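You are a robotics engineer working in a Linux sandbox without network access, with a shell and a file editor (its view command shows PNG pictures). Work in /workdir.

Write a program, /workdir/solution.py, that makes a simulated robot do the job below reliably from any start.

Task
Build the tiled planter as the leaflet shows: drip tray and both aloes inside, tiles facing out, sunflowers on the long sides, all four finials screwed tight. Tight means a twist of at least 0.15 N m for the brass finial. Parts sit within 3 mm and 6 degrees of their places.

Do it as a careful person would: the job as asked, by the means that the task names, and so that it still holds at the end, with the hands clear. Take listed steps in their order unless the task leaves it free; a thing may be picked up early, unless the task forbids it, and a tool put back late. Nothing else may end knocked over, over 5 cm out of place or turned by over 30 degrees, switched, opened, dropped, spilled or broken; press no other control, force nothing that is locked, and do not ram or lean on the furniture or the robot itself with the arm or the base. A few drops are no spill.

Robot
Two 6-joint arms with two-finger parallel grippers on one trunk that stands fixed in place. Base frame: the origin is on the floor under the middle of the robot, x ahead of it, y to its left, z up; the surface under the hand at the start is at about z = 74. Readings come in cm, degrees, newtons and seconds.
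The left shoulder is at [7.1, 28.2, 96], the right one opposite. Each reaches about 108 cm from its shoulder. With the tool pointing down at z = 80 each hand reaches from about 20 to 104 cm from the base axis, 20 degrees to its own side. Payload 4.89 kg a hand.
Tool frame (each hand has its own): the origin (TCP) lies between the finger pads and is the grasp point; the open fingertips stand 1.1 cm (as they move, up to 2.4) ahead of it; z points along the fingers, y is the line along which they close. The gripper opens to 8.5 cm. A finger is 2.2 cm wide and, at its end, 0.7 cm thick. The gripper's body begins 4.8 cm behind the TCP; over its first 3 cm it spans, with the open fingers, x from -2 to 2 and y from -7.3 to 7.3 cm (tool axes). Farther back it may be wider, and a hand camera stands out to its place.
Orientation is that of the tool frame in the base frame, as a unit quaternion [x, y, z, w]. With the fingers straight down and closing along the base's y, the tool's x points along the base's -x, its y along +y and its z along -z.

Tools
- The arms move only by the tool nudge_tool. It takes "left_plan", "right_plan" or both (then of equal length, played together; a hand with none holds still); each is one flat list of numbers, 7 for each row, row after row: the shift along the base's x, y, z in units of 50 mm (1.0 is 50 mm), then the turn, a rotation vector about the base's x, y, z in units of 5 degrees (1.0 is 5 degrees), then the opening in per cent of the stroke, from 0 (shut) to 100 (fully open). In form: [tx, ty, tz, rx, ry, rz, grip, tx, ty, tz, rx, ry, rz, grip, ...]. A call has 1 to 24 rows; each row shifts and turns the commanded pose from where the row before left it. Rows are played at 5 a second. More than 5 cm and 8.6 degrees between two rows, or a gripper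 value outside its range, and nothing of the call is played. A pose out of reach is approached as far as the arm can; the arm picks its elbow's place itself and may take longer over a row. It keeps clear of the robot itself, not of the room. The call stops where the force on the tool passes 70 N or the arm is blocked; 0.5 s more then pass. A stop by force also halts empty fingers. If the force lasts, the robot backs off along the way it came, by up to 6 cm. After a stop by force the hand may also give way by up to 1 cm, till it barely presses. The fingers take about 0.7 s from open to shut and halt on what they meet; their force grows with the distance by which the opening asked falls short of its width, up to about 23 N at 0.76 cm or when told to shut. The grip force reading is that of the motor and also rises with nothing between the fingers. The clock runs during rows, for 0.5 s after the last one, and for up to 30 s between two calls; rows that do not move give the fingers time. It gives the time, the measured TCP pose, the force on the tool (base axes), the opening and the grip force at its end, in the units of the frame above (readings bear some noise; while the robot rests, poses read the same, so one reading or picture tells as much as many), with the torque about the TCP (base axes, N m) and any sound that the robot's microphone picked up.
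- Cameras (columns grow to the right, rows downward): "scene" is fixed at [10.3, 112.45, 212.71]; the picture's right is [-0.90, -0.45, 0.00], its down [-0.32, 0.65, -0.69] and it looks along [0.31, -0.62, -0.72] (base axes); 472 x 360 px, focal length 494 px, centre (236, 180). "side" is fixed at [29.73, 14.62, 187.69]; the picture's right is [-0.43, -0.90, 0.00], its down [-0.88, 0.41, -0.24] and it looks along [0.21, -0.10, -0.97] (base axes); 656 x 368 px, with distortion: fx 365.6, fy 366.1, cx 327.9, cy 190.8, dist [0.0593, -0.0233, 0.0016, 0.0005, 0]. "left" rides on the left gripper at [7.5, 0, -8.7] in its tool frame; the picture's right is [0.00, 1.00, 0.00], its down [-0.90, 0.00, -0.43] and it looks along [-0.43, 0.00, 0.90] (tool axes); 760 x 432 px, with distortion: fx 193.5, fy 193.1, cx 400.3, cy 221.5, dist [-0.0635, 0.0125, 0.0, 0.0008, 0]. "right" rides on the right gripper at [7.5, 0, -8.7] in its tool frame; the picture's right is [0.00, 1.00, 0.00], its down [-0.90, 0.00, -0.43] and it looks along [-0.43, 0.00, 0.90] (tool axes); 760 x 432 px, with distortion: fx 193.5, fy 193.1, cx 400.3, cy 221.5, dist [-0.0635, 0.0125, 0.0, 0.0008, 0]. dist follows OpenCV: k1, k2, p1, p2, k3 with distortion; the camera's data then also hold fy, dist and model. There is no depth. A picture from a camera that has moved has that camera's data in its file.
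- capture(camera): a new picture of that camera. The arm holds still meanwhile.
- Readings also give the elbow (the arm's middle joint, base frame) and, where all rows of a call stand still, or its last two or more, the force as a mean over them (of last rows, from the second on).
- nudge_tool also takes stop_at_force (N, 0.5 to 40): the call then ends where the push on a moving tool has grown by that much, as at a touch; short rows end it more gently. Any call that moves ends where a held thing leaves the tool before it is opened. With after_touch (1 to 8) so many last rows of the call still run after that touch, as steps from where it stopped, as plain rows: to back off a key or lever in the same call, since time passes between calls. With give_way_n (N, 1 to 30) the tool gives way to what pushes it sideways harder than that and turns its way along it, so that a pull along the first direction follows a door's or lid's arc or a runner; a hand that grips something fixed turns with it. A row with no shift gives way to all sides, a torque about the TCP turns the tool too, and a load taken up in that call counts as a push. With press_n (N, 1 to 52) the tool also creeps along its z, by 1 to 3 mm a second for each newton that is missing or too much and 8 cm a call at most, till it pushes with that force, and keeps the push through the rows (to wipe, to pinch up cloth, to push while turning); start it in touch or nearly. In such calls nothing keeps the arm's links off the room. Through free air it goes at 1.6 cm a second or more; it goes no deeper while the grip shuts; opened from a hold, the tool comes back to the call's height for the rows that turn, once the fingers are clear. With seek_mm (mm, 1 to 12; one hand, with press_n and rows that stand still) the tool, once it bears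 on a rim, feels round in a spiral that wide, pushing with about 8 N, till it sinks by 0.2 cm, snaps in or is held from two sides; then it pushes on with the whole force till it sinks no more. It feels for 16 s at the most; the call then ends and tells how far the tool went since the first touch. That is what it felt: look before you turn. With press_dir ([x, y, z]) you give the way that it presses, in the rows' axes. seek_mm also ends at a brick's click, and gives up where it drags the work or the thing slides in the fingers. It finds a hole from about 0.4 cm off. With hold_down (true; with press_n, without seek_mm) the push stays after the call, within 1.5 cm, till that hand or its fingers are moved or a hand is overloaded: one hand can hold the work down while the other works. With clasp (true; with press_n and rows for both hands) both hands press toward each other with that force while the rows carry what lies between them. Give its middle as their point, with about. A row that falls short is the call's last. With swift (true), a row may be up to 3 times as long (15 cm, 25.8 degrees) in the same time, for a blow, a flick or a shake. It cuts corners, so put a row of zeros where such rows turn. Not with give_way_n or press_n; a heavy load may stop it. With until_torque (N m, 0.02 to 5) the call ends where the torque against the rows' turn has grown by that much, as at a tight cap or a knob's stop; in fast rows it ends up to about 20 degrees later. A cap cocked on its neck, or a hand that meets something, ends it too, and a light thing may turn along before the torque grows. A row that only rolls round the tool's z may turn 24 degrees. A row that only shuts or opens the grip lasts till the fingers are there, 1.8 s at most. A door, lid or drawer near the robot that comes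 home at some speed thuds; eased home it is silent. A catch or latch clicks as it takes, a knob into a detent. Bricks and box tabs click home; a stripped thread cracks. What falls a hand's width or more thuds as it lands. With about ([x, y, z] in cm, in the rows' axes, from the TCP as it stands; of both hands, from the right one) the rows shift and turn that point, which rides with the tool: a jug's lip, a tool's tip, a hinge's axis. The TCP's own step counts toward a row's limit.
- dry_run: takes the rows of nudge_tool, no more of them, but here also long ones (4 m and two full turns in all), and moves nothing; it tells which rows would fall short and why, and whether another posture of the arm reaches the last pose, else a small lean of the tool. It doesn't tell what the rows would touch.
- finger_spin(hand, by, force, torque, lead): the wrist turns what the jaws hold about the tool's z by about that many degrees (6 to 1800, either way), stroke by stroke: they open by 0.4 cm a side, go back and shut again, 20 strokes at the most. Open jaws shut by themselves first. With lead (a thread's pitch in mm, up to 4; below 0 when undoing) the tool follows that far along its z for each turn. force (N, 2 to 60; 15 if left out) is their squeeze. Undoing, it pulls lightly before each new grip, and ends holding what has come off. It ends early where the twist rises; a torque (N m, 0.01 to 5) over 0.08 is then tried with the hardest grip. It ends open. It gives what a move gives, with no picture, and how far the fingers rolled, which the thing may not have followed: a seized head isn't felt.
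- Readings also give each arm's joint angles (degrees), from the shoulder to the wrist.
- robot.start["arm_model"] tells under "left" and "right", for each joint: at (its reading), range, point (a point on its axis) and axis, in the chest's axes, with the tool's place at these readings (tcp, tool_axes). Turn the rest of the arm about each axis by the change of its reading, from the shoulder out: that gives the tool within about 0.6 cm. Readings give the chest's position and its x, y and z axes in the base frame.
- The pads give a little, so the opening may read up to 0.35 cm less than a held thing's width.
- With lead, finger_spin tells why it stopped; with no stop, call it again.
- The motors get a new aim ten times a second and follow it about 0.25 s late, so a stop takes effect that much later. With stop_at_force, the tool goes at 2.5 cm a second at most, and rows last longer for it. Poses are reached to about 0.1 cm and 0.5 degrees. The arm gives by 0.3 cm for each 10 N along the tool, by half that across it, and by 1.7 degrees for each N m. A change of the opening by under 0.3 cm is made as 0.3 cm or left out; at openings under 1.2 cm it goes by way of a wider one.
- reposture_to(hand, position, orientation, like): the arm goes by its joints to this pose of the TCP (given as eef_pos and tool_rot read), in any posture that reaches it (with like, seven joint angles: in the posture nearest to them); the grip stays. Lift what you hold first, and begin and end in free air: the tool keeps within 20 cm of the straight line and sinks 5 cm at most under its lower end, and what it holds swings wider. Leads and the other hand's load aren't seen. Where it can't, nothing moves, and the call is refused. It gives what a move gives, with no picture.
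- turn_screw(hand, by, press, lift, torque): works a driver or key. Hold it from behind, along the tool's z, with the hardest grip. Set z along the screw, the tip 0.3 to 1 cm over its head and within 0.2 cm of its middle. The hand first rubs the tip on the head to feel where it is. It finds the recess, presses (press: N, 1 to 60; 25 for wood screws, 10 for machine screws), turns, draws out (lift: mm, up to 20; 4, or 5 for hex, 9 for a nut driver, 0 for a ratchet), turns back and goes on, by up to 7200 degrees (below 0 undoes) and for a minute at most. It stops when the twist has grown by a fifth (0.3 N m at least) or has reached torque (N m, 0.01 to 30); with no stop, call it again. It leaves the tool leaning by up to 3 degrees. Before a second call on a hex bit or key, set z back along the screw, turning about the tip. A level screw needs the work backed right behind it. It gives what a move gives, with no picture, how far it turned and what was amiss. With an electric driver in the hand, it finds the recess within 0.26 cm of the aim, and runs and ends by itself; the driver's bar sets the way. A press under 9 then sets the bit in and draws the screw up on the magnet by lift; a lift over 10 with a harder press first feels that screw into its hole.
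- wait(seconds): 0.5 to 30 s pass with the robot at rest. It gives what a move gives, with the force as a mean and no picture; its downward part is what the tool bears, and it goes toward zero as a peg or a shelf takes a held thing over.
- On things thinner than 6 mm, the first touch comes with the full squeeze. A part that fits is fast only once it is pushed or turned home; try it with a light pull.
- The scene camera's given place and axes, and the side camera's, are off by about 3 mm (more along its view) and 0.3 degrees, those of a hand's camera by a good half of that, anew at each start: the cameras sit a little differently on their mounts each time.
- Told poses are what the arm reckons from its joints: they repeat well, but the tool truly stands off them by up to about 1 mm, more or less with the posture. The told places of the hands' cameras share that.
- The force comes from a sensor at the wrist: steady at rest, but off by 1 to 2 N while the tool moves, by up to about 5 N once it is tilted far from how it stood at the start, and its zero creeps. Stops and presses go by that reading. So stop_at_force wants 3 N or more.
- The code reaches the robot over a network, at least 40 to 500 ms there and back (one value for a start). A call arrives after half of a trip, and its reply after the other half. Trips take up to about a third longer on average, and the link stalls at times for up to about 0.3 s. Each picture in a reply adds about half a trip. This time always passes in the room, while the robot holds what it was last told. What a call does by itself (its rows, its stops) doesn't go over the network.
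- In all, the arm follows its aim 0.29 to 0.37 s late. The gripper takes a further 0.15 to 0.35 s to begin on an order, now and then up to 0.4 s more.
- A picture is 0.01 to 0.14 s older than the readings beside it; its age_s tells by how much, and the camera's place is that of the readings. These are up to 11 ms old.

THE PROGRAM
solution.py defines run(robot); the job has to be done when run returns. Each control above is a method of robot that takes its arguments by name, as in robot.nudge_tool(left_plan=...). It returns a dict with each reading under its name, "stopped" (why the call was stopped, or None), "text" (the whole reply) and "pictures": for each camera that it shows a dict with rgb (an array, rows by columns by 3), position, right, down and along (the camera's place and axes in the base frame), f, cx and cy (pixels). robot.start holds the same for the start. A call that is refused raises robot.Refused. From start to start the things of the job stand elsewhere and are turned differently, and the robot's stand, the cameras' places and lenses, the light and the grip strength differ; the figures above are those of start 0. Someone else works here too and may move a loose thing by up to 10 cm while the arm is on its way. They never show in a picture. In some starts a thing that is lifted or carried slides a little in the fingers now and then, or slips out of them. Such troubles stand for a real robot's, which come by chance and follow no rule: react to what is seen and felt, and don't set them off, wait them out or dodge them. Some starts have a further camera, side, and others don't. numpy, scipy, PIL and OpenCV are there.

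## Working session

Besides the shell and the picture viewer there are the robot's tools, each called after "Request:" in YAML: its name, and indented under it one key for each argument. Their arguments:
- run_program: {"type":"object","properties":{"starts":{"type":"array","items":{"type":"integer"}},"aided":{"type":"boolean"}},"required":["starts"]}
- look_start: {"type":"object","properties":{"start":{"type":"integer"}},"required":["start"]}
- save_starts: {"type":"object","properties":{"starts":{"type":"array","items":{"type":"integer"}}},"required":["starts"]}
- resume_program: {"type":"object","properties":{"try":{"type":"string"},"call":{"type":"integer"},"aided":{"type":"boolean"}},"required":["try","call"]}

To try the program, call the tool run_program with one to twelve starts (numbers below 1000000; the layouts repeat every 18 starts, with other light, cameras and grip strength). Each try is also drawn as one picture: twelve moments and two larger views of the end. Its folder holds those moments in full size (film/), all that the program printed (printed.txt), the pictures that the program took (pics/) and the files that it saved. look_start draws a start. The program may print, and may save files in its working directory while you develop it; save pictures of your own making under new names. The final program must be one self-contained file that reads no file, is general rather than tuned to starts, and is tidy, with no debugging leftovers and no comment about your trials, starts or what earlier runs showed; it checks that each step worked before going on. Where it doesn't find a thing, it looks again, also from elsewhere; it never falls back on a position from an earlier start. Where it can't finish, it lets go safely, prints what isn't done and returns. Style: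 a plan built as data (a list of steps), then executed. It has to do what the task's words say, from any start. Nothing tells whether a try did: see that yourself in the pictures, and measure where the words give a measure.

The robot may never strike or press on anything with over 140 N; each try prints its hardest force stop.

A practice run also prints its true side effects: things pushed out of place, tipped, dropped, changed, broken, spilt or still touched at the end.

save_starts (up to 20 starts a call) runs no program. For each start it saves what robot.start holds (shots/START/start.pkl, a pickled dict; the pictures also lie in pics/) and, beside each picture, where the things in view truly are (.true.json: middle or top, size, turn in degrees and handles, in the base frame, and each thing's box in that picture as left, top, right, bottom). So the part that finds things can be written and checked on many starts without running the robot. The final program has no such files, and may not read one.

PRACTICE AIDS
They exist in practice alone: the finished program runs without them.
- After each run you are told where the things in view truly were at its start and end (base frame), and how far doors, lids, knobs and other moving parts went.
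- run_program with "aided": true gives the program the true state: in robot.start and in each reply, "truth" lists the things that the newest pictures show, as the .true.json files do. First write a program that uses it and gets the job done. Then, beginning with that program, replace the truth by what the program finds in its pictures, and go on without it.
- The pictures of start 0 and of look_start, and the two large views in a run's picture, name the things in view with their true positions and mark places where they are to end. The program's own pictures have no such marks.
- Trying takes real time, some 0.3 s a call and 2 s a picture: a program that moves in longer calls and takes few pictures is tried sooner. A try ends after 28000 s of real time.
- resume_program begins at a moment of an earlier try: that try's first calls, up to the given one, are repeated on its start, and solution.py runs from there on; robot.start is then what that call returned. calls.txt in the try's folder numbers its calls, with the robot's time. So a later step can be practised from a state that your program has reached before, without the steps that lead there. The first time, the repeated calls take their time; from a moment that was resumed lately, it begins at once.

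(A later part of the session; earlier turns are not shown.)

```bash
cd /workdir; cat src/55_seeing* src/70_plan* src/40_arm*
```

```text
# ---------------------------------------------------------------------------------------------
# Moving about and looking
# ---------------------------------------------------------------------------------------------

# Where each hand looks from first: x, y toward its own side, and yaw toward its own side.
SURVEY = (54, 36, 0), (54, 10, 0), (68, 10, 0), (83, 10, -90), (86, 36, -90), (70, 36, 0)
SECOND_SURVEY = (48, 24, 50), (62, 0, -50), (76, 20, 120), (76, 32, -140), (60, 30, 130)
SURVEY_HEIGHT = 104.0
WHOLE_TABLE = (34, 122), (-78, 64)


class Scout(Planner):
    """Moves the hands clear of everything, and keeps track of the things by their cameras."""

    def look(self, arm):
        idle = self.other(arm)
        view = View(arm.picture(), arm.mount, [arm.fingers, idle.fingers, Body(HOUSING, idle.pose)])
        _dev_look(self, arm, view)  # dev
        return view

    def move(self, arm, poses):
        stopped = arm.play(poses)
        self.check_grip(arm)
        if stopped:
            raise Setback(f"the {arm.name} arm was stopped: {stopped}")

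    def check_grip(self, arm):
        if arm.load and arm.opening < arm.grasp.width - min(0.6 * arm.grasp.width, 0.9):
            thing, arm.load = arm.load, None
            thing.ride(None)
            thing.pose = raised(thing.pose, TABLE - thing.corners[:, 2].min())
            thing.lost = True
            raise Setback(f"the {thing.name} slipped out of the fingers")

    def travel(self, arm, goal, opening=None):
        """Goes to the lowest safe pose above a goal; the other arm goes home first."""
        idle = self.other(arm)
        if np.linalg.norm(idle.aim[:3, 3] - idle.home[:3, 3]) > 2:
            self.fly(idle, idle.home)
        return self.fly(arm, goal, opening)

    def fly(self, arm, goal, opening=None):
        way = self.way(arm, goal, self.terrain(), opening or arm.grip)
        if way[0, 2, 3] > arm.aim[2, 3] + 0.3:
            self.move(arm, arm.path(arm.aim, way[0], 2.0)[1:])
        arm.grip = opening or arm.grip
        self.move(arm, way[::-2][::-1])
        return way[-1]

    def look_from(self, point, heading, distance=4.0):
        """A picture of a point from the side of `heading`, taken by the handiest arm that can."""
        terrain, poses = self.terrain(), []
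        for aside in (0, 30, -30, 60, -60):
            for far in (distance, distance - 4, distance - 8):
                spot = point + apply(turn(z=heading + aside), far * X)
                tool = pointing(*spot[:2], TABLE + 14, heading + aside + 180)
                tool = raised(tool, max(terrain.shortfall(apply(tool, gripper(STROKE).skin), 2.0), 0))
                poses += [(abs(aside) / 10 + distance - far + self.comfort(arm, tool[None], terrain, 1)[0]
                           + np.linalg.norm(arm.aim[:3, 3] - spot) / 15, arm, tool)
                          for arm in self.arms if not arm.load]
        cost, arm, tool = min(poses, key=lambda entry: entry[0])
        if np.isinf(cost):
            return []
        self.travel(arm, tool, STROKE)
        return [self.look(arm)]

    def survey(self, stations):
        """The views of each arm from a round of stations."""
        views = {}
        for arm in self.arms:
            for x, y, yaw in stations:
                goal = pointing(x, arm.side * y, SURVEY_HEIGHT, arm.side * yaw)
                if self.tabletop:
                    self.travel(arm, goal, STROKE)
                else:
                    self.move(arm, arm.path(arm.aim, goal)[1:])
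                views[self.look(arm)] = arm
            self.move(arm, arm.path(arm.aim, arm.home)[1:])
        return views

    def find_parts(self):
        """Maps the table, looking again from other places if parts are missing."""
        self.things, self.tabletop = [], None
        for arm in self.arms:
            arm.grip = STROKE
            self.move(arm, arm.path(arm.aim, raised(arm.aim, max(SURVEY_HEIGHT - arm.aim[2, 3], 0))))
        self.move(self.arms[1], self.arms[1].path(self.arms[1].aim, self.arms[1].home)[1:])
        self.overview = self.survey(SURVEY)
        board = Board(self.overview, *WHOLE_TABLE)
        self.tabletop, self.things = Tabletop(board), board.find_leaflet()
        for attempt in range(2):
            for kind, count in INVENTORY:
                self.things += board.find(kind, count - len(self.of_kind(kind)), self.things,
                                          kind.stances[:1 + attempt], self.tabletop)
                if kind is TILE and not self.of_kind(RACK) and len(self.of_kind(TILE)) == count:
                    self.things.append(rack_under(self.of_kind(TILE)))
            self.tabletop.find_clutter(board, self.things)
            missing = [kind.name for kind, count in INVENTORY if len(self.of_kind(kind)) < count]
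            if not missing:
                return
            if not attempt:
                self.overview.update(self.survey(SECOND_SURVEY))
        raise Setback(f"not found: {', '.join(missing)}")

    def calibrate(self):
        """Finds how each camera sits on its hand, from views all around one spot."""
        for arm in self.arms[::-1]:
            spot = self.base.middle
            toward = unit((arm.shoulder - spot) * (1, 1, 0))
            spot = spot + toward * max(4 - arm.slack(np.r_[spot[:2], 98]), 0)
            heading = np.degrees(np.arctan2(-toward[1], -toward[0])) + 10 * arm.side
            views = []
            for yaw, height in ((-120, 17), (-40, 23), (40, 17), (120, 23)):
                self.travel(arm, pointing(*spot[:2], TABLE + height, heading - arm.side * yaw))
                views.append(self.look(arm))
            near = [thing for thing in self.things if thing.kind not in (LEAFLET, RACK, ALOE)
                    and np.linalg.norm(thing.middle - spot) < 14 + thing.shape.radius]
            scores = [fit_resting(thing, views, self.things, 0.3, (10, 4, 2)).score for thing in near]
            note(f"near {[(t.kind.name, round(s, 2)) for t, s in zip(near, scores)]}")  # dev
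            near = [thing for thing, score in zip(near, scores) if score > FAIR_FIT - 0.1]
            if self.base not in near:
                self.base.lost = True
                raise Setback("the base is not where it was")
            self.overview.update(dict.fromkeys(views, arm))
            own = [view for view, taker in self.overview.items() if taker is arm]
            fit = Fit([(thing, view) for thing in near for view in views],
                      [Freedom([arm, *own], "mount", [0.17, 0.17, 0.3] + [0.2] * 3)]
                      + [resting_freedom(thing, 0.3) for thing in near], self.things, (5, 3, 2))
            note(f"mount {arm.name} {show(arm.mount)} {fit.score:.2f} doubt {fit.doubt[:6].round(3)} {[t.name for t in near]}")  # dev
            if fit.score < FAIR_FIT:
                raise Setback(f"the {arm.name} camera could not be calibrated")
        for thing in self.standing(self.of_kind(LEAFLET)):
            self.refit(thing, best_views(thing, self.overview, 4), wide=False)
        self.overview.clear()

    def read_tile(self, tile):
        """Looks at the faces of a standing tile till its flower shows."""
        for side, distance in ((-90, 4), (90, 4), (-90, 8), (90, 8)):
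            if not tile.motif:
                views = self.look_from(tile.middle, yaw_of(tile.pose) + side, distance)
                for each in self.of_kind(TILE):
                    if not each.motif:
                        read_motif(each, views, self.things)

    def read_tiles(self):
        for tile in self.of_kind(TILE):
            self.read_tile(tile)
        motifs = [tile.motif for tile in self.of_kind(TILE)]
        if any(motifs.count(motif) != count for motif, count in MOTIFS.items()):
            for tile in self.of_kind(TILE):
                tile.motif = None
            raise Setback("the flowers on the tiles could not be told apart")

    def refit(self, thing, views, wide=True):
        """Updates the pose of a thing that rests; tells whether it is there."""
        others = neighbours(thing, self.things)
        if thing is self.base:
            return self.refit_base(views)
        stance = stance_of(thing)
        turns = [about(thing.middle, turn(z=stance.period * k / stance.starts))
                 for k in range(stance.starts)]
        rounds = (([0], GOOD_FIT), ([-0.7, 0, 0.7], PRESENT)) if wide else (([0], PRESENT),)
        for offsets, enough in rounds:
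            trials = [Thing(thing.kind, shift(x, y) @ pose @ thing.pose)
                      for x, y in lattice(offsets, offsets) for pose in turns]
            score, best = best_guess(trials, views, others, 0.3, (10, 4, 2))
            note(f"  refit {thing.name} {show(best.pose)} moved {show(inverse(thing.pose) @ best.pose)} score {score:.2f} {_dev_truth(best)}", 2)  # dev
            if score > enough:
                thing.pose = best.pose
                return True
        return False

    def refit_base(self, views):
        """Updates the base's pose from its own edges and those of the parts that it carries."""
        base, before = self.base, self.base.pose
        pairs = [(thing, view) for view in views for thing in [base, *self.riders(base)]
                 if thing.kind not in (ALOE, TRAY) and not thing.misplaced]
        for offsets, enough in (([0], GOOD_FIT - 0.1), ([-0.6, 0, 0.6], PRESENT)):
            results = []
            for x, y in lattice(offsets, offsets):
                base.pose = shift(x, y) @ before
                freedom = resting_freedom(base, 0.25, sway=0.08)
                fit = Fit(pairs, [freedom], self.things, (9, 4, 2), search_grid(freedom))
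                results.append((fit.score, *base.middle, yaw_of(base.pose)))
            score, x, y, z, yaw = max(results)
            base.pose = placed(x, y, TABLE, yaw) if score > enough else before
            note(f"  base {show(base.pose)} moved {show(inverse(before) @ base.pose)} z {z - TABLE - 6.15:.2f} score {score:.2f} support {fit.support:.0f} {_dev_truth(base)}", 2)  # dev
            if score > enough:
                return True
        return False

    def refit_load(self, arm, view):
        """Updates how a held thing lies between the pads, in case it has slid."""
        thing, before = arm.load, arm.load.offset
        pads = shift(z=fingertip(arm.opening) - 0.7)
        results = []
        for slide, twist, reach in ((0.03, 0.4, (3, 2)), (0.3, 4.0, (14, 6, 3, 2))):
            thing.offset = before
            freedom = Freedom([thing], "offset", [slide, 0.02, slide, 0.3, twist, 0.3], pads)
            steps = lattice(*[np.linspace(-2, 2, 9) if free else [0] for free in (1, 0, 1, 0, 1, 0)])
            fit = Fit([(thing, view)], [freedom], (), reach, steps if slide > 0.1 else None)
            results.append((fit.score, thing.offset))
            note(f"  hold {thing.name} {show(inverse(pads) @ thing.offset @ inverse(before) @ pads)} foot {(thing.offset - before)[:3, 3].round(2)} score {fit.score:.2f} support {fit.support:.0f} {_dev_truth(thing)}", 2)  # dev
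        (firm_score, _), (loose_score, loose) = results
        thing.offset = before

    def search(self, thing):
        """Finds a thing that is not where it was: first around that place, then anywhere."""
        thing.lost = True
        middle, kind = thing.middle, thing.kind
        parts = self.riders(thing)
        if parts:
            solids = [Solid(apply(inverse(thing.pose) @ part.pose, solid.corners), solid.drawn)
                      for part in [thing, *parts] for solid in part.shape.solids]
            kind = kind._replace(shape=Shape(solids), stances=[kind.stances[0]._replace(period=360)])
        known = [other for other in self.standing(parts) if not other.lost]
        views = [self.look_around(middle, heading) for heading in (180, 60, -60)]
        reach = 15 + thing.shape.radius
        area = [(max(at - reach, low), min(at + reach, high))
                for at, (low, high) in zip(middle, WHOLE_TABLE)]
        found = (Board(views, *area).find(kind, 1, known, kind.stances, self.tabletop)
                 or Board(self.survey(SURVEY), *WHOLE_TABLE).find(kind, 1, known, kind.stances,
                                                                  self.tabletop))
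        if not found:
            raise Setback(f"the {thing.name} was not found again")
        thing.ride(None)
        thing.seat, thing.misplaced = None, False
        thing.pose = (nearest_alike(thing.kind, found[0].pose, thing.pose) if parts
                      else found[0].pose)
        thing.lost = False
        if thing is self.base:
            self.reserved = [thing.pose] if parts else []
        note(f"found {thing.name} at {show(thing.pose)} {_dev_truth(thing)}")  # dev
        if kind is TILE and not found[0].motif and stance_of(thing) is not TILE.stances[0]:
            thing.pose = thing.pose @ turn(z=180 * (thing.pose[2, 1] < 0))
        elif kind is TILE:
            thing.motif = found[0].motif
            self.read_tile(thing)

    def look_around(self, point, heading):
        arm = max(self.arms, key=lambda arm: min(arm.slack(point + 22 * UP), 10)
                  - np.linalg.norm(arm.aim[:3, 3] - point) / 10)
        spot = np.r_[point[:2], TABLE + 24]
        spot[1] = max(spot[1], self.tabletop.wall + 22)
        spot += unit((arm.shoulder - spot) * (1, 1, 0)) * max(2 - arm.slack(spot), 0)
        self.travel(arm, pointing(*spot, heading + 180), STROKE)
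        return self.look(arm)
# ---------------------------------------------------------------------------------------------
# The plan
# ---------------------------------------------------------------------------------------------

FRAME_SEAT = PLATE_TOP + POST_HEIGHT
FINIAL_SEAT = FRAME_SEAT + FRAME_HEIGHT

# A part's place in the base's axes; the last four fields are those of a Place.
Seat = namedtuple("Seat", "kind pose entry drop lean motif", defaults=(0.0, MAX_LEAN, None))

SEATS = [
    Seat(TRAY, shift(z=PLATE_TOP), SILL_TOP - PLATE_TOP),
    *[Seat(ALOE, shift(4.6 * side, 0, PLATE_TOP + TRAY_FLOOR), 1.25) for side in SIDES],
    *[Seat(POST, shift(x, y, PLATE_TOP), (ROD_TOP if x else MIDDLE_ROD_TOP) - PLATE_TOP, 2.5)
      for x, y in RODS],
    *[Seat(TILE, placed(i * ROD_X / 2, j * ROD_Y, SILL_TOP, 90 + 90 * j), FRAME_SEAT - SILL_TOP, 2.0,
           25, "sunflower") for j in SIDES for i in SIDES],
    *[Seat(TILE, placed(side * ROD_X, 0, SILL_TOP, 90 * side), FRAME_SEAT - SILL_TOP, 2.0, 25, "daisy")
      for side in SIDES],
    Seat(FRAME, shift(z=FRAME_SEAT), ROD_TOP - FRAME_SEAT, 1.5),
    *[Seat(FINIAL, shift(x, y, FINIAL_SEAT), ROD_TOP - FINIAL_SEAT - THREAD_LENGTH, 0.0, 8)
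      for x, y in CORNER_RODS],
]

Step = namedtuple("Step", "name action arguments", defaults=((),))


def part_steps(kind, motif=None):
    name = f"{motif} {kind.name}" if motif else kind.name
    verb, action = ("screw on", Builder.screw_on) if kind is FINIAL else ("fit", Builder.fit_part)
    seats = [seat for seat in SEATS if seat.kind is kind and seat.motif == motif]
    return [Step(f"{verb} {name} {number} of {len(seats)}", action, (seat,))
            for number, seat in enumerate(seats, 1)]


PLAN = [
    Step("find the parts", Builder.find_parts),
    Step("calibrate the cameras", Builder.calibrate),
    Step("tell the tiles apart", Builder.read_tiles),
    Step("stand the base within reach", Builder.prepare_site),
    *part_steps(TRAY),
    *part_steps(ALOE),
    *part_steps(POST),
    *part_steps(TILE, "sunflower"),
    Step("square the posts for the end tiles", Builder.square_posts),
    *part_steps(TILE, "daisy"),
    Step("square the posts for the frame", Builder.square_posts),
    *part_steps(FRAME),
    *part_steps(FINIAL),
    Step("stand clear", Builder.stand_clear),
]
ATTEMPTS = 5


def carry_out(builder, step):
    for _ in range(ATTEMPTS):
        try:
            builder.recover()
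            step.action(builder, *step.arguments)
            return True
        except TROUBLES as trouble:
            print(f"{step.name}: {trouble}"[:140])
            note(f"SETBACK {step.name}: {trouble} {'' if isinstance(trouble, Setback) else traceback.format_exc()}", 9)  # dev
    return False


def run(robot):
    link = Link(robot)
    if "resume" in _CFG: link.readings = pickle.load(open("/workdir/runs/%s/step%02d.pkl" % _CFG["resume"], "rb"))["read"]  # dev
    builder = Builder([Arm(link, name) for name in ("left", "right")])
    first = _dev_resume(builder)  # dev
    for number, step in enumerate(PLAN):
        if number < first: continue  # dev
        if not _dev_step(builder, number, step): return  # dev
        if not carry_out(builder, step):
            builder.give_up()
            print(f"Not done: '{step.name}' and the {len(PLAN) - number - 1} steps after it.")
            return
    print("The planter is built.")
# ---------------------------------------------------------------------------------------------
# The arms
# ---------------------------------------------------------------------------------------------

UPPER_ARM, FOREARM, WRIST_OFFSET, WRIST, HAND = 42.5, 39.2, 13.33, 10.0, 24.2
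MAX_STRETCH, MAX_ROLL = 80.7, 168.0
LINK_RADIUS = 6.0
DOWN = turn(y=180)
ROW_SHIFT, ROW_TURN, ROWS_PER_CALL = 3.5, 8.0, 24
TOUCH, PUSH = 3.5, 8.0


class Setback(Exception):
    """A step has gone wrong in a way that a new attempt may mend."""


TROUBLES = Setback, ArithmeticError, LookupError, ValueError


def pointing(x, y, z, yaw=0.0):
    """A tool pose with the fingers down. At a yaw of 0 the camera is on the robot's side."""
    return placed(x, y, z, yaw) @ DOWN


def lean_of(poses):
    return angle_between(poses[..., :3, 2], -UP)


def yaw_and_tilt(pose):
    """Splits a tool's attitude into a turn about the vertical and one about the tool's x and y."""
    below = -pose[2, :3]
    tilt = unit(np.cross(below, UP)) * angle_between(below, UP)
    return yaw_of(pose @ turn(*-tilt) @ DOWN), tilt


class Posture:
    """How an arm stands, elbow up, for each of some tool poses."""

    def __init__(self, shoulder, poses):
        poses = np.reshape(poses, (-1, 4, 4))
        along = poses[:, :3, 2]
        wrist = poses[:, :3, 3] - HAND * along - shoulder
        aside = np.arcsin(np.minimum(WRIST_OFFSET / np.hypot(*wrist.T[:2]), 1))
        heading = np.arctan2(wrist[:, 1], wrist[:, 0]) + np.sign(shoulder[1]) * aside
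        self.ahead = np.c_[np.cos(heading), np.sin(heading), 0 * heading]
        axis = unit(np.cross(along, np.cross(UP, self.ahead)))
        pivot = wrist - WRIST * axis
        far, high = np.sum(pivot * self.ahead, 1), pivot[:, 2]
        self.stretch = np.hypot(far, high)
        bend = (UPPER_ARM ** 2 + self.stretch ** 2 - FOREARM ** 2) / (2 * UPPER_ARM * self.stretch)
        rise = np.arctan2(high, far) + np.arccos(np.clip(bend, -1, 1))
        elbow = UPPER_ARM * (np.cos(rise)[:, None] * self.ahead + np.sin(rise)[:, None] * UP)
        cuff = far[:, None] * self.ahead + high[:, None] * UP
        self.roll = np.degrees(np.arctan2(np.sum(np.cross(axis, poses[:, :3, 0]) * along, 1),
                                          -np.sum(axis * poses[:, :3, 0], 1)))
        joints = wrist - 3 * along, wrist, pivot + 5 * axis, pivot, cuff, elbow
        self.links = shoulder + np.concatenate(
            [np.linspace(a, b, 4, axis=1) for a, b in zip(joints, joints[1:])], axis=1)
        self.possible = ((self.stretch < MAX_STRETCH) & (abs(self.roll) < MAX_ROLL)
                         & (pivot[:, 0] > 18))


class Link:
    """The line to the robot, with its latest readings."""

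    def __init__(self, robot):
        self.robot, self.readings = robot, robot.start

    def call(self, control, **arguments):
        try:
            reply = getattr(self.robot, control)(**arguments)
        except self.robot.Refused as refusal:
            raise Setback(f"the robot refused a call ({refusal})") from None
        _STATE["calls"] += 1  # dev
        _STATE["truth"] = reply.get("truth") or _STATE.get("truth")  # dev
        self.readings = {**self.readings, **reply}
        return reply


class Arm:
    """One arm. `aim` is the pose last commanded, and `mount` corrects its camera's told pose."""

    def __init__(self, link, name):
        self.link, self.name = link, name
        start = link.readings
        self.shoulder = np.add(start["chest position"], start["arm_model"][name]["point"][0])
        self.side = np.sign(self.shoulder[1])
        self.aim, self.grip = self.pose, self.opening
        self.home = pointing(46, 40 * self.side + 3, 108)
        self.mount = np.eye(4)
        self.load, self.grasp = None, None

    def reading(self, name):
        return np.array(self.link.readings[f"{self.name}_{name}"])

    @property
    def pose(self):
        pose = shift(*self.reading("eef_pos"))
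        pose[:3, :3] = Rotation.from_quat(self.reading("tool_rot")).as_matrix()
        return pose

    @property
    def opening(self):
        return float(np.clip(self.reading("opening"), 0, STROKE))

    @property
    def fingers(self):
        return Body(gripper(round(self.opening, 1)), self.pose)

    def posture(self, poses):
        return Posture(self.shoulder, poses)

    def slack(self, points):
        """How much farther out than the points the hand could stand with its fingers down."""
        way = points - self.shoulder
        far = np.sqrt(np.maximum(MAX_STRETCH ** 2 - (way[..., 2] + HAND) ** 2, 0))
        return np.hypot(far + WRIST, WRIST_OFFSET) - np.linalg.norm(way[..., :2], axis=-1)

    def path(self, start, goal, step=ROW_SHIFT):
        """Poses from start to goal. The tilt changes evenly, so a load isn't tipped on the way."""
        (yaw, tilt), (end_yaw, end_tilt) = yaw_and_tilt(start), yaw_and_tilt(goal)
        roll = np.diff(self.posture([start, goal]).roll)[0]
        swing = roll + wrap(end_yaw - yaw - roll)
        way = goal[:3, 3] - start[:3, 3]
        turning = np.hypot(swing, np.linalg.norm(end_tilt - tilt))
        count = 1 + int(max(np.linalg.norm(way) / step, turning / (0.85 * ROW_TURN)))
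        return np.array([placed(*start[:3, 3] + share * way, yaw + share * swing) @ DOWN
                         @ turn(*tilt + share * (end_tilt - tilt))
                         for share in np.linspace(0, 1, count + 1)])

    def command(self, control, **arguments):
        """Runs a control, and returns why it was stopped, if it was."""
        stopped = self.link.call(control, **arguments)["stopped"]
        error = inverse(self.aim) @ self.pose
        error = np.r_[error[:3, 3], rotation_vector(error)]
        close = np.linalg.norm(error[:3]) < 0.25 and np.linalg.norm(error[3:]) < 0.8
        plain = control == "nudge_tool" and "press_n" not in arguments
        self.aim = nudged(self.aim, 0.35 * error) if close and plain and not stopped else self.pose
        if control == "finger_spin":
            self.grip = self.opening
        note(f"    {self.name} {control[:5]} {[k[:5] for k in arguments if 'plan' not in k]} t{self.link.readings['time']} {show(self.pose)} o{self.opening} F{self.reading('ft_force').tolist()} M{self.reading('moment').tolist()} {(stopped or '').split(';')[0][:110]} {[x for x in self.link.readings['text'].split(chr(10)) if not x.startswith(('left_', 'right_', 'chest', 'time', 'stop', 'left j', 'right j'))] or ''} {_dev_truth(self.load) if self.load else ''}", 3)  # dev
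        return stopped

    def play(self, poses, **options):
        """Runs through poses and rests for a row; returns why it was stopped, if it was."""
        goal, poses = poses[-1], [*poses, poses[-1]]
        while poses:
            rows = []
            while poses and len(rows) < 7 * ROWS_PER_CALL:
                way = poses[0][:3, 3] - self.aim[:3, 3]
                twist = rotation_vector(poses[0] @ inverse(self.aim))
                excess = max(np.linalg.norm(way) / (1.3 * ROW_SHIFT), np.linalg.norm(twist) / ROW_TURN)
                if excess > 1:
                    way, twist = way / np.ceil(excess), twist / np.ceil(excess)
                else:
                    poses.pop(0)
                rows += [*way / 5, *twist / 5, 100 * self.grip / STROKE]
                place = self.aim[:3, 3] + way
                self.aim = turn(*twist) @ self.aim
                self.aim[:3, 3] = place
            stopped = self.command("nudge_tool", **{f"{self.name}_plan": list(map(float, rows))},
                                   **options)
            if stopped:
                return stopped
        error = inverse(goal) @ self.pose
        short = np.linalg.norm(error[:3, 3]) > 0.6 or np.linalg.norm(rotation_vector(error)) > 2.5
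        return "it fell short of its aim" if short else None

    def glide(self, goal, step=ROW_SHIFT, **options):
        return self.play(self.path(self.aim, goal, step)[1:], **options)

    def settle(self, goal):
        """Goes to a pose close by, and takes up what is left of the way."""
        for _ in range(3):
            error = inverse(goal) @ self.pose
            if np.linalg.norm(error[:2, 3]) < 0.045 and np.linalg.norm(rotation_vector(error)) < 0.25:
                return
            if self.glide(goal, 0.5, stop_at_force=TOUCH):
                raise Setback(f"the {self.name} hand met something")

    def lower(self, goal, careful, force):
        """Goes down till it touches, slowly over the last `careful` cm; returns the height left."""
        slow = raised(goal, min(careful, max(self.aim[2, 3] - goal[2, 3], 0)))
        self.play([*self.path(self.aim, slow, 0.5)[1:], *self.path(slow, goal, 0.15)[1:]],
                  stop_at_force=force)
        return self.pose[2, 3] - goal[2, 3]

    def set_grip(self, opening):
        self.grip = min(opening, STROKE)
        self.play([self.aim])

    def picture(self):
        _STATE["pics"] += 1  # dev
        return self.link.call("capture", camera=self.name)["pictures"][self.name]
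```

```bash
cd /workdir; cat src/50_planning*
```

```text
# ---------------------------------------------------------------------------------------------
# Planning: the hands come and go from above, so a map of heights tells what is in their way
# ---------------------------------------------------------------------------------------------

MAX_LEAN = 57.0
MARGIN_COSTS = {0.05: 6.0, 0.2: 3.0, 0.5: 1.2, 1.0: 0.0}
TRAVEL_MARGIN, SLIP_ROOM, CRUISE = 1.5, 1.0, 14.0
PICK_RISE = 9.0
SLIDE_HEIGHT = 0.6


def approach_opening(grasp):
    return round(min(grasp.width + max(1.7, 0.4 * grasp.width), STROKE), 1)


def release_opening(grasp):
    return round(np.clip(1.19 * grasp.width, 1.3, STROKE), 1)


def taut(values):
    """A string drawn tight over the values."""
    values = np.array(values, float)
    for _ in range(len(values) ** 2):
        values[1:-1] = np.maximum(values[1:-1], (values[:-2] + values[2:]) / 2)
    return values


class Terrain:
    """The heights of some bodies and of the table's clutter."""

    STEP = CELL / 2

    def __init__(self, tabletop, bodies):
        self.origin, self.wall = tabletop.origin, tabletop.wall
        self.heights = tabletop.clutter.repeat(2, 0).repeat(2, 1)
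        self.widened = {}
        for body in bodies:
            for solid in body.shape.solids:
                self._add(solid, body.pose)

    def cells(self, points, pool=1):
        cells = ((points[..., :2] - self.origin) / self.STEP + 0.5).astype(int)
        return np.moveaxis(np.clip(cells, 0, np.subtract(self.heights.shape, 1)) // pool, -1, 0)

    def _add(self, solid, pose):
        rows, columns = (np.arange(min(n), max(n) + 1) for n in self.cells(apply(pose, solid.corners)))
        planes = solid.planes @ inverse(pose)
        slopes = np.where(abs(planes[:, 2]) < 1e-3, 1e-3, planes[:, 2])
        spots = self.origin + lattice(rows, columns) * self.STEP
        levels = -(spots @ planes[:, :2].T + planes[:, 3]) / slopes
        top = levels[:, slopes > 0].min(1)
        top[top < levels[:, slopes < 0].max(1)] = 0
        patch = self.heights[rows[0]:rows[-1] + 1, columns[0]:columns[-1] + 1]
        patch[:] = np.maximum(patch, top.reshape(patch.shape))

    def shortfall(self, points, margin):
        """How much higher each row of points must be to keep a margin from everything."""
        pool = max(1, int(margin))
        if margin not in self.widened:
            size = 2 * int(round(margin / self.STEP / pool)) + 1
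            coarse = ndimage.maximum_filter(self.heights, pool, origin=-(pool // 2))[::pool, ::pool]
            wide = cv2.dilate(coarse, cv2.getStructuringElement(cv2.MORPH_ELLIPSE, (size, size)))
            self.widened[margin] = np.maximum(wide + 0.7 * min(margin, 1.5), TABLE + 0.06)
        return (self.widened[margin][tuple(self.cells(points, pool))] - points[..., 2]).max(-1)

    def hindrance(self, posture, tools):
        """For an arm's links and its hand's housing: the shortfall, and the reach into the wall."""
        housing = apply_each(tools, HOUSING.skin[::4])
        shortfall = np.maximum(self.shortfall(posture.links - LINK_RADIUS * UP, LINK_RADIUS),
                               self.shortfall(housing - 0.5 * UP, TRAVEL_MARGIN))
        rightmost = np.minimum(posture.links[..., 1].min(1) - LINK_RADIUS, housing[..., 1].min(1) - 4)
        return shortfall, self.wall - rightmost

    def is_free(self, shape, poses, margin):
        """Whether a shape has room on the table at each of some poses."""
        points = apply_each(np.array(poses), shape.skin)
        points[..., 2] = TABLE + 0.1
        return self.shortfall(points, margin) < 0


class Place(Body):
    """Where a thing is to go. It is guided over the last `entry` of its way down, it may be let go
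    `drop` too high where the hand has no room, and the hand may lean by `lean` at most."""

    def __init__(self, kind, pose, carrier=None, entry=0.0, drop=0.0, lean=MAX_LEAN, seat=None):
        super().__init__(kind.shape, pose, carrier)
        self.kind, self.entry, self.drop, self.lean, self.seat = kind, entry, drop, lean, seat


# How an arm can hold a thing at some pose: `hand` is the tool's pose in the thing's axes.
Option = namedtuple("Option", "cost arm grasp hand drop")

# One pick and place.
Leg = namedtuple("Leg", "cost pick place")


class Planner:
    """Knows where the things are, and works out how to move them."""

    def __init__(self, arms):
        self.arms = arms
        self.things = []
        self.tabletop = None
        self.overview = {}
        self.reserved = []
        self.pending = None

    def of_kind(self, kind):
        return [thing for thing in self.things if thing.kind is kind]

    @property
    def base(self):
        return self.of_kind(BASE)[0]

    def standing(self, without=()):
        loads = [arm.load for arm in self.arms]
        return [thing for thing in self.things if thing not in without and thing not in loads]

    def riders(self, carrier):
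        return [thing for thing in self.things if thing.carrier is carrier]

    def terrain(self, without=()):
        return Terrain(self.tabletop, self.standing(without))

    def other(self, arm):
        return next(other for other in self.arms if other is not arm)

    def comfort(self, arm, tools, terrain, rise):
        """The cost of an arm's posture at tool poses and up to `rise` above; inf where impossible."""
        low, high = arm.posture(tools), arm.posture(raised(tools, rise))
        shortfall, overhang = terrain.hindrance(low, tools)
        idle = self.other(arm)
        parked = np.vstack([idle.posture(idle.home).links[0], apply(idle.home, HOUSING.skin[::40]),
                            apply(idle.home, gripper(STROKE).corners),
                            idle.shoulder + lattice([10], [0, 14 * idle.side], [-5, 5, 15])])
        apart = cKDTree(parked).query(high.links)[0].min(1)
        cost = (np.maximum(high.stretch - 76, 0) / 2 + np.maximum(24 - apart, 0) / 3
                + (low.roll / 130) ** 2)
        usable = low.possible & high.possible & (shortfall < 0) & (overhang < 0) & (apart > 14)
        return np.where(usable, cost, np.inf)

    def options(self, place, terrain, opening, rise, grasps=None, arms=None):
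        """The best way for each arm and each grasp to hold a thing at a place."""
        options = {}
        for number, grasp in enumerate(grasps or place.kind.grasps):
            hands = np.array(place.kind.turns) @ grasp.pose
            hands = hands[lean_of(place.pose @ hands) < place.lean]
            if not len(hands):
                continue
            tools = place.pose @ hands
            comforts = {arm: self.comfort(arm, tools, terrain, rise) for arm in arms or self.arms}
            usable = np.isfinite(np.min(list(comforts.values()), axis=0))
            points = apply_each(tools[usable], gripper(opening(grasp)).skin)
            costs, drops = np.full(len(tools), np.inf), np.zeros(len(tools))
            for margin, penalty in MARGIN_COSTS.items():
                drop = np.full(len(tools), np.inf)
                drop[usable] = np.maximum(terrain.shortfall(points, margin), 0)
                cost = np.where(drop <= place.drop, penalty + 4 * drop, np.inf)
                drops[cost < costs] = drop[cost < costs]
                costs = np.minimum(costs, cost)
            costs += grasp.cost + lean_of(tools) / 15 + 2 * np.maximum(-tools[:, 2, 0], 0)
            for arm, comfort in comforts.items():
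                best = np.argmin(costs + comfort)
                if np.isfinite(costs[best] + comfort[best]):
                    options[arm, number] = Option(costs[best] + comfort[best], arm, grasp,
                                                  hands[best], drops[best])
        return options

    def picks(self, thing, terrain):
        """The ways to pick a thing up; those that have failed, and their arms, count as worse."""
        options = self.options(Place(thing.kind, thing.pose), terrain, approach_opening, PICK_RISE)
        return {key: option._replace(cost=option.cost + sum(
            1.5 + 4 * (failed.grasp is option.grasp) for failed in thing.failures
            if failed.arm is option.arm)) for key, option in options.items()}

    def stations(self, thing, goal, terrain):
        """Free places to set a thing down on its way to a goal, the handiest first."""
        kind = thing.kind
        stances = [stance for stance in kind.stances if stance.pose[2, 2] > 0.9
                   or abs(stance.pose[2, 2] - abs(thing.pose[2, 2])) < 0.3]
        if kind is TILE:
            stances = stances[1:]
            yield from self.empty_slots(thing)
        spots = lattice(np.arange(42, 96, 2.0), np.arange(-52, 54, 2.0), [TABLE + 0.1])
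        crowding = sum(terrain.shortfall(spots[:, None], margin) > 0 for margin in (4.0, 6.0, 9.0))
        effort = (0.5 * np.linalg.norm(spots - thing.middle, axis=1) + 9 * crowding
                  + 0.5 * np.linalg.norm(spots - goal.middle, axis=1))
        effort[(terrain.shortfall(spots[:, None], 3.0) > 0) | (self.tabletop.room(spots) < 4)] = np.inf
        while np.isfinite(effort).any():
            spot = spots[effort.argmin()]
            effort[np.linalg.norm(spots - spot, axis=1) < 5] = np.inf
            for stance in stances:
                for yaw in np.arange(0, max(stance.period, 1), 90):
                    place = Place(kind, resting(*spot[:2], yaw_of(goal.pose) + yaw, stance))
                    if (self.tabletop.room(place.corners).min() > 2
                            and terrain.is_free(kind.shape, [place.pose], 2.0)[0]
                            and not self.intrudes(place, self.reserved)):
                        yield place

    def empty_slots(self, tile):
        for rack in self.of_kind(RACK):
            for x in SLOTS:
                for yaw in (90, -90):
                    place = Place(TILE, placed(x, 0, RACK_FLOOR, yaw), rack, entry=1.8)
                    if all(np.linalg.norm(other.middle - place.middle) > 2.5
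                           for other in self.of_kind(TILE) if other is not tile):
                        yield place

    def join(self, one, picks, other, puts, terrain):
        """The cheapest leg between two places, given the options at each."""
        legs = [Leg(picks[key].cost + puts[key].cost, picks[key], other) for key in picks if key in puts]
        slides = any(leg.pick.grasp.sags for leg in legs) and terrain.is_free(
            one.shape, self.sweep(one.pose, other.pose), 0.5).all()
        return min((leg for leg in legs if slides or not leg.pick.grasp.sags),
                   key=lambda leg: leg.cost, default=Leg(np.inf, None, other))

    @staticmethod
    def sweep(start, goal, count=9):
        """The poses of a thing that slides evenly from start to goal."""
        way, twist = goal[:3, 3] - start[:3, 3], rotation_vector(goal @ inverse(start))
        return [shift(*share * way) @ about(start[:3, 3], turn(*share * twist)) @ start
                for share in np.linspace(0, 1, count)]

    def direct(self, thing, goal):
        terrain = self.terrain([thing])
        puts = self.options(goal, terrain, release_opening, goal.entry + 2)
        return self.join(thing, self.picks(thing, terrain), goal, puts, terrain)

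    def route(self, thing, goal, detour=False):
        """The first leg of the way to a goal; with `detour` the way must lead over a station."""
        terrain = self.terrain([thing])
        picks = self.picks(thing, terrain)
        puts = self.options(goal, terrain, release_opening, goal.entry + 2)
        direct = self.join(thing, picks, goal, puts, terrain)
        if not picks or not puts or (direct.pick and not detour):
            return direct
        firsts, lasts, routes = [], [], []
        for count, station in zip(range(120), self.stations(thing, goal, terrain)):
            options = self.options(station, terrain, approach_opening, PICK_RISE)
            first = self.join(thing, picks, station, options, terrain)
            last = self.join(station, options, goal, puts, terrain)
            firsts += [(first, options)] if first.pick else []
            lasts += [(station, options, last.cost)] if last.pick else []
            if first.pick and last.pick:
                routes.append(first._replace(cost=first.cost + last.cost + 0.05 * count))
            if len(routes) > 3:
                break
        routes = routes or [
            first._replace(cost=first.cost + cost + 0.1 * rank
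                           + self.join(first.place, options, station, others, terrain).cost)
            for rank, (first, options) in enumerate(firsts[:30]) for station, others, cost in lasts[:10]]
        return min((leg for leg in routes if np.isfinite(leg.cost)), key=lambda leg: leg.cost,
                   default=Leg(np.inf, None, goal))

    @staticmethod
    def gaps(body, poses):
        """How far a body is, seen from above, from the base at each of some poses."""
        hull = cv2.convexHull(np.float32(body.corners[:, :2]))[:, 0]
        hull = cv2.approxPolyDP(hull, 0.15, True)[:, 0]
        rim = np.vstack([np.linspace(a, b, 2 + int(np.linalg.norm(b - a) / 1.5))
                         for a, b in zip(hull, np.roll(hull, 1, 0))])
        poses = np.reshape(poses, (-1, 4, 4))
        local = (rim - poses[:, None, :2, 3]) @ poses[:, :2, :2]
        beyond = abs(local) - BASE.shape.corners[:, :2].max(0)
        return np.linalg.norm(np.maximum(beyond, 0), axis=-1).min(1)

    def intrudes(self, body, sweep):
        """Whether a body is in the way of the base, which slides along `sweep` to be built on."""
        gaps = self.gaps(body, sweep)
        return len(gaps) and (gaps.min() < 0.9 or gaps[-1] < (6.0 if body.kind is FINIAL else 1.3))

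    def site(self):
        """Where to build: the hand by the rack must reach all rods, and the other the middle."""
        base, rack = self.base, self.of_kind(RACK)[0]
        near, far = sorted(self.arms, key=lambda arm: np.linalg.norm(arm.shoulder - rack.middle))
        steps = lattice(*[np.arange(-24, 24.1, 1.5)] * 2, np.arange(-90, 91, 10))
        poses = np.tile(np.eye(4), (len(steps), 1, 1))
        poses[:, :3, :3] = Rotation.from_euler("z", steps[:, 2:] + yaw_of(base.pose), True).as_matrix()
        poses[:, :3, 3] = np.r_[base.pose[:2, 3], TABLE] + steps * (1, 1, 0)
        rods = np.array([(x, y, ROD_TOP + POST_HEIGHT + 1) for x, y in RODS])
        usable = ((near.slack(apply_each(poses, rods)).min(1) > 0.5)
                  & (far.slack(poses[:, :3, 3] + 20 * UP) > 0.5)
                  & (self.tabletop.room(apply_each(poses, BASE.shape.corners[:8])).min(1) > 2))
        for thing in self.of_kind(RACK) + self.of_kind(LEAFLET):
            usable[usable] = self.gaps(thing, poses[usable]) > 1.3
        efforts = np.hypot(*steps.T[:2]) + abs(steps[:, 2]) / 12 + 8 * steps.any(1)
        movable = [thing for thing in self.things
                   if thing.kind not in (BASE, RACK, LEAFLET, TILE)]
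        prices = {thing: (4 if thing.kind is FINIAL else 7 + thing.shape.radius)
                  if self.picks(thing, self.terrain([thing])) else 100 for thing in movable}
        for thing in movable:
            efforts[usable] += prices[thing] * (self.gaps(thing, poses[usable]) < 1.3) * 0.99
        best = np.inf, [base.pose]
        for index in np.flatnonzero(usable)[np.argsort(efforts[usable])][:400]:
            sweep = self.sweep(base.pose, poses[index])
            cost = (np.hypot(*steps[index, :2]) + abs(steps[index, 2]) / 12 + 8 * steps[index].any()
                    + sum(prices.get(thing, np.inf) for thing in self.standing([base])
                          if self.intrudes(thing, sweep)))
            best = min(best, (cost, sweep), key=lambda entry: entry[0])
            if efforts[index] > best[0]:
                break
        note(f"site {show(base.pose)} -> {show(best[1][-1])} cost {best[0]:.1f}")  # dev
        return best[1]

    def way(self, arm, goal, terrain, opening):
        """Poses from above where the arm is to above a goal, clear of everything. Away from its
        ends the way also clears any part that may have been moved since it was seen."""
        tools = arm.path(arm.aim, goal, 1.5)
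        ends = np.linalg.norm(tools[:, None, :2, 3] - tools[[0, -1], :2, 3], axis=-1).min(1)
        floor = TABLE + np.minimum(TRAVEL_MARGIN + 1.2 * ends, CRUISE)
        points = np.vstack([gripper(round(max(width, arm.opening * bool(arm.load)), 1)).skin[::2]
                            for width in (arm.opening, opening)])
        if arm.load:
            load = apply(arm.load.offset, arm.load.shape.skin)
            points = np.vstack([points, load, load - SLIP_ROOM * goal[2, :3]])
        points = np.vstack([points, [0, 0, fingertip(opening)]])
        for window in (3, 1, 1, 1):
            posture = arm.posture(tools)
            shortfall, overhang = terrain.hindrance(posture, tools)
            tools[1:-1, :3, 3] += (taut(np.maximum(overhang, 0))[:, None] * Y - posture.ahead
                                   * taut(np.maximum(posture.stretch - MAX_STRETCH, 0))[:, None])[1:-1]
            moved = apply_each(tools, points)
            shortfall = np.max([shortfall, terrain.shortfall(moved, TRAVEL_MARGIN),
                                TABLE + TRAVEL_MARGIN - moved[..., 2].min(1)], axis=0)
            needed = np.maximum(ndimage.maximum_filter1d(tools[:, 2, 3] + shortfall, window),
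                                tools[:, 2, 3] + floor - moved[..., 2].min(1))
            tools[:, 2, 3] = taut(np.maximum(needed, tools[:, 2, 3]))
        return tools
```

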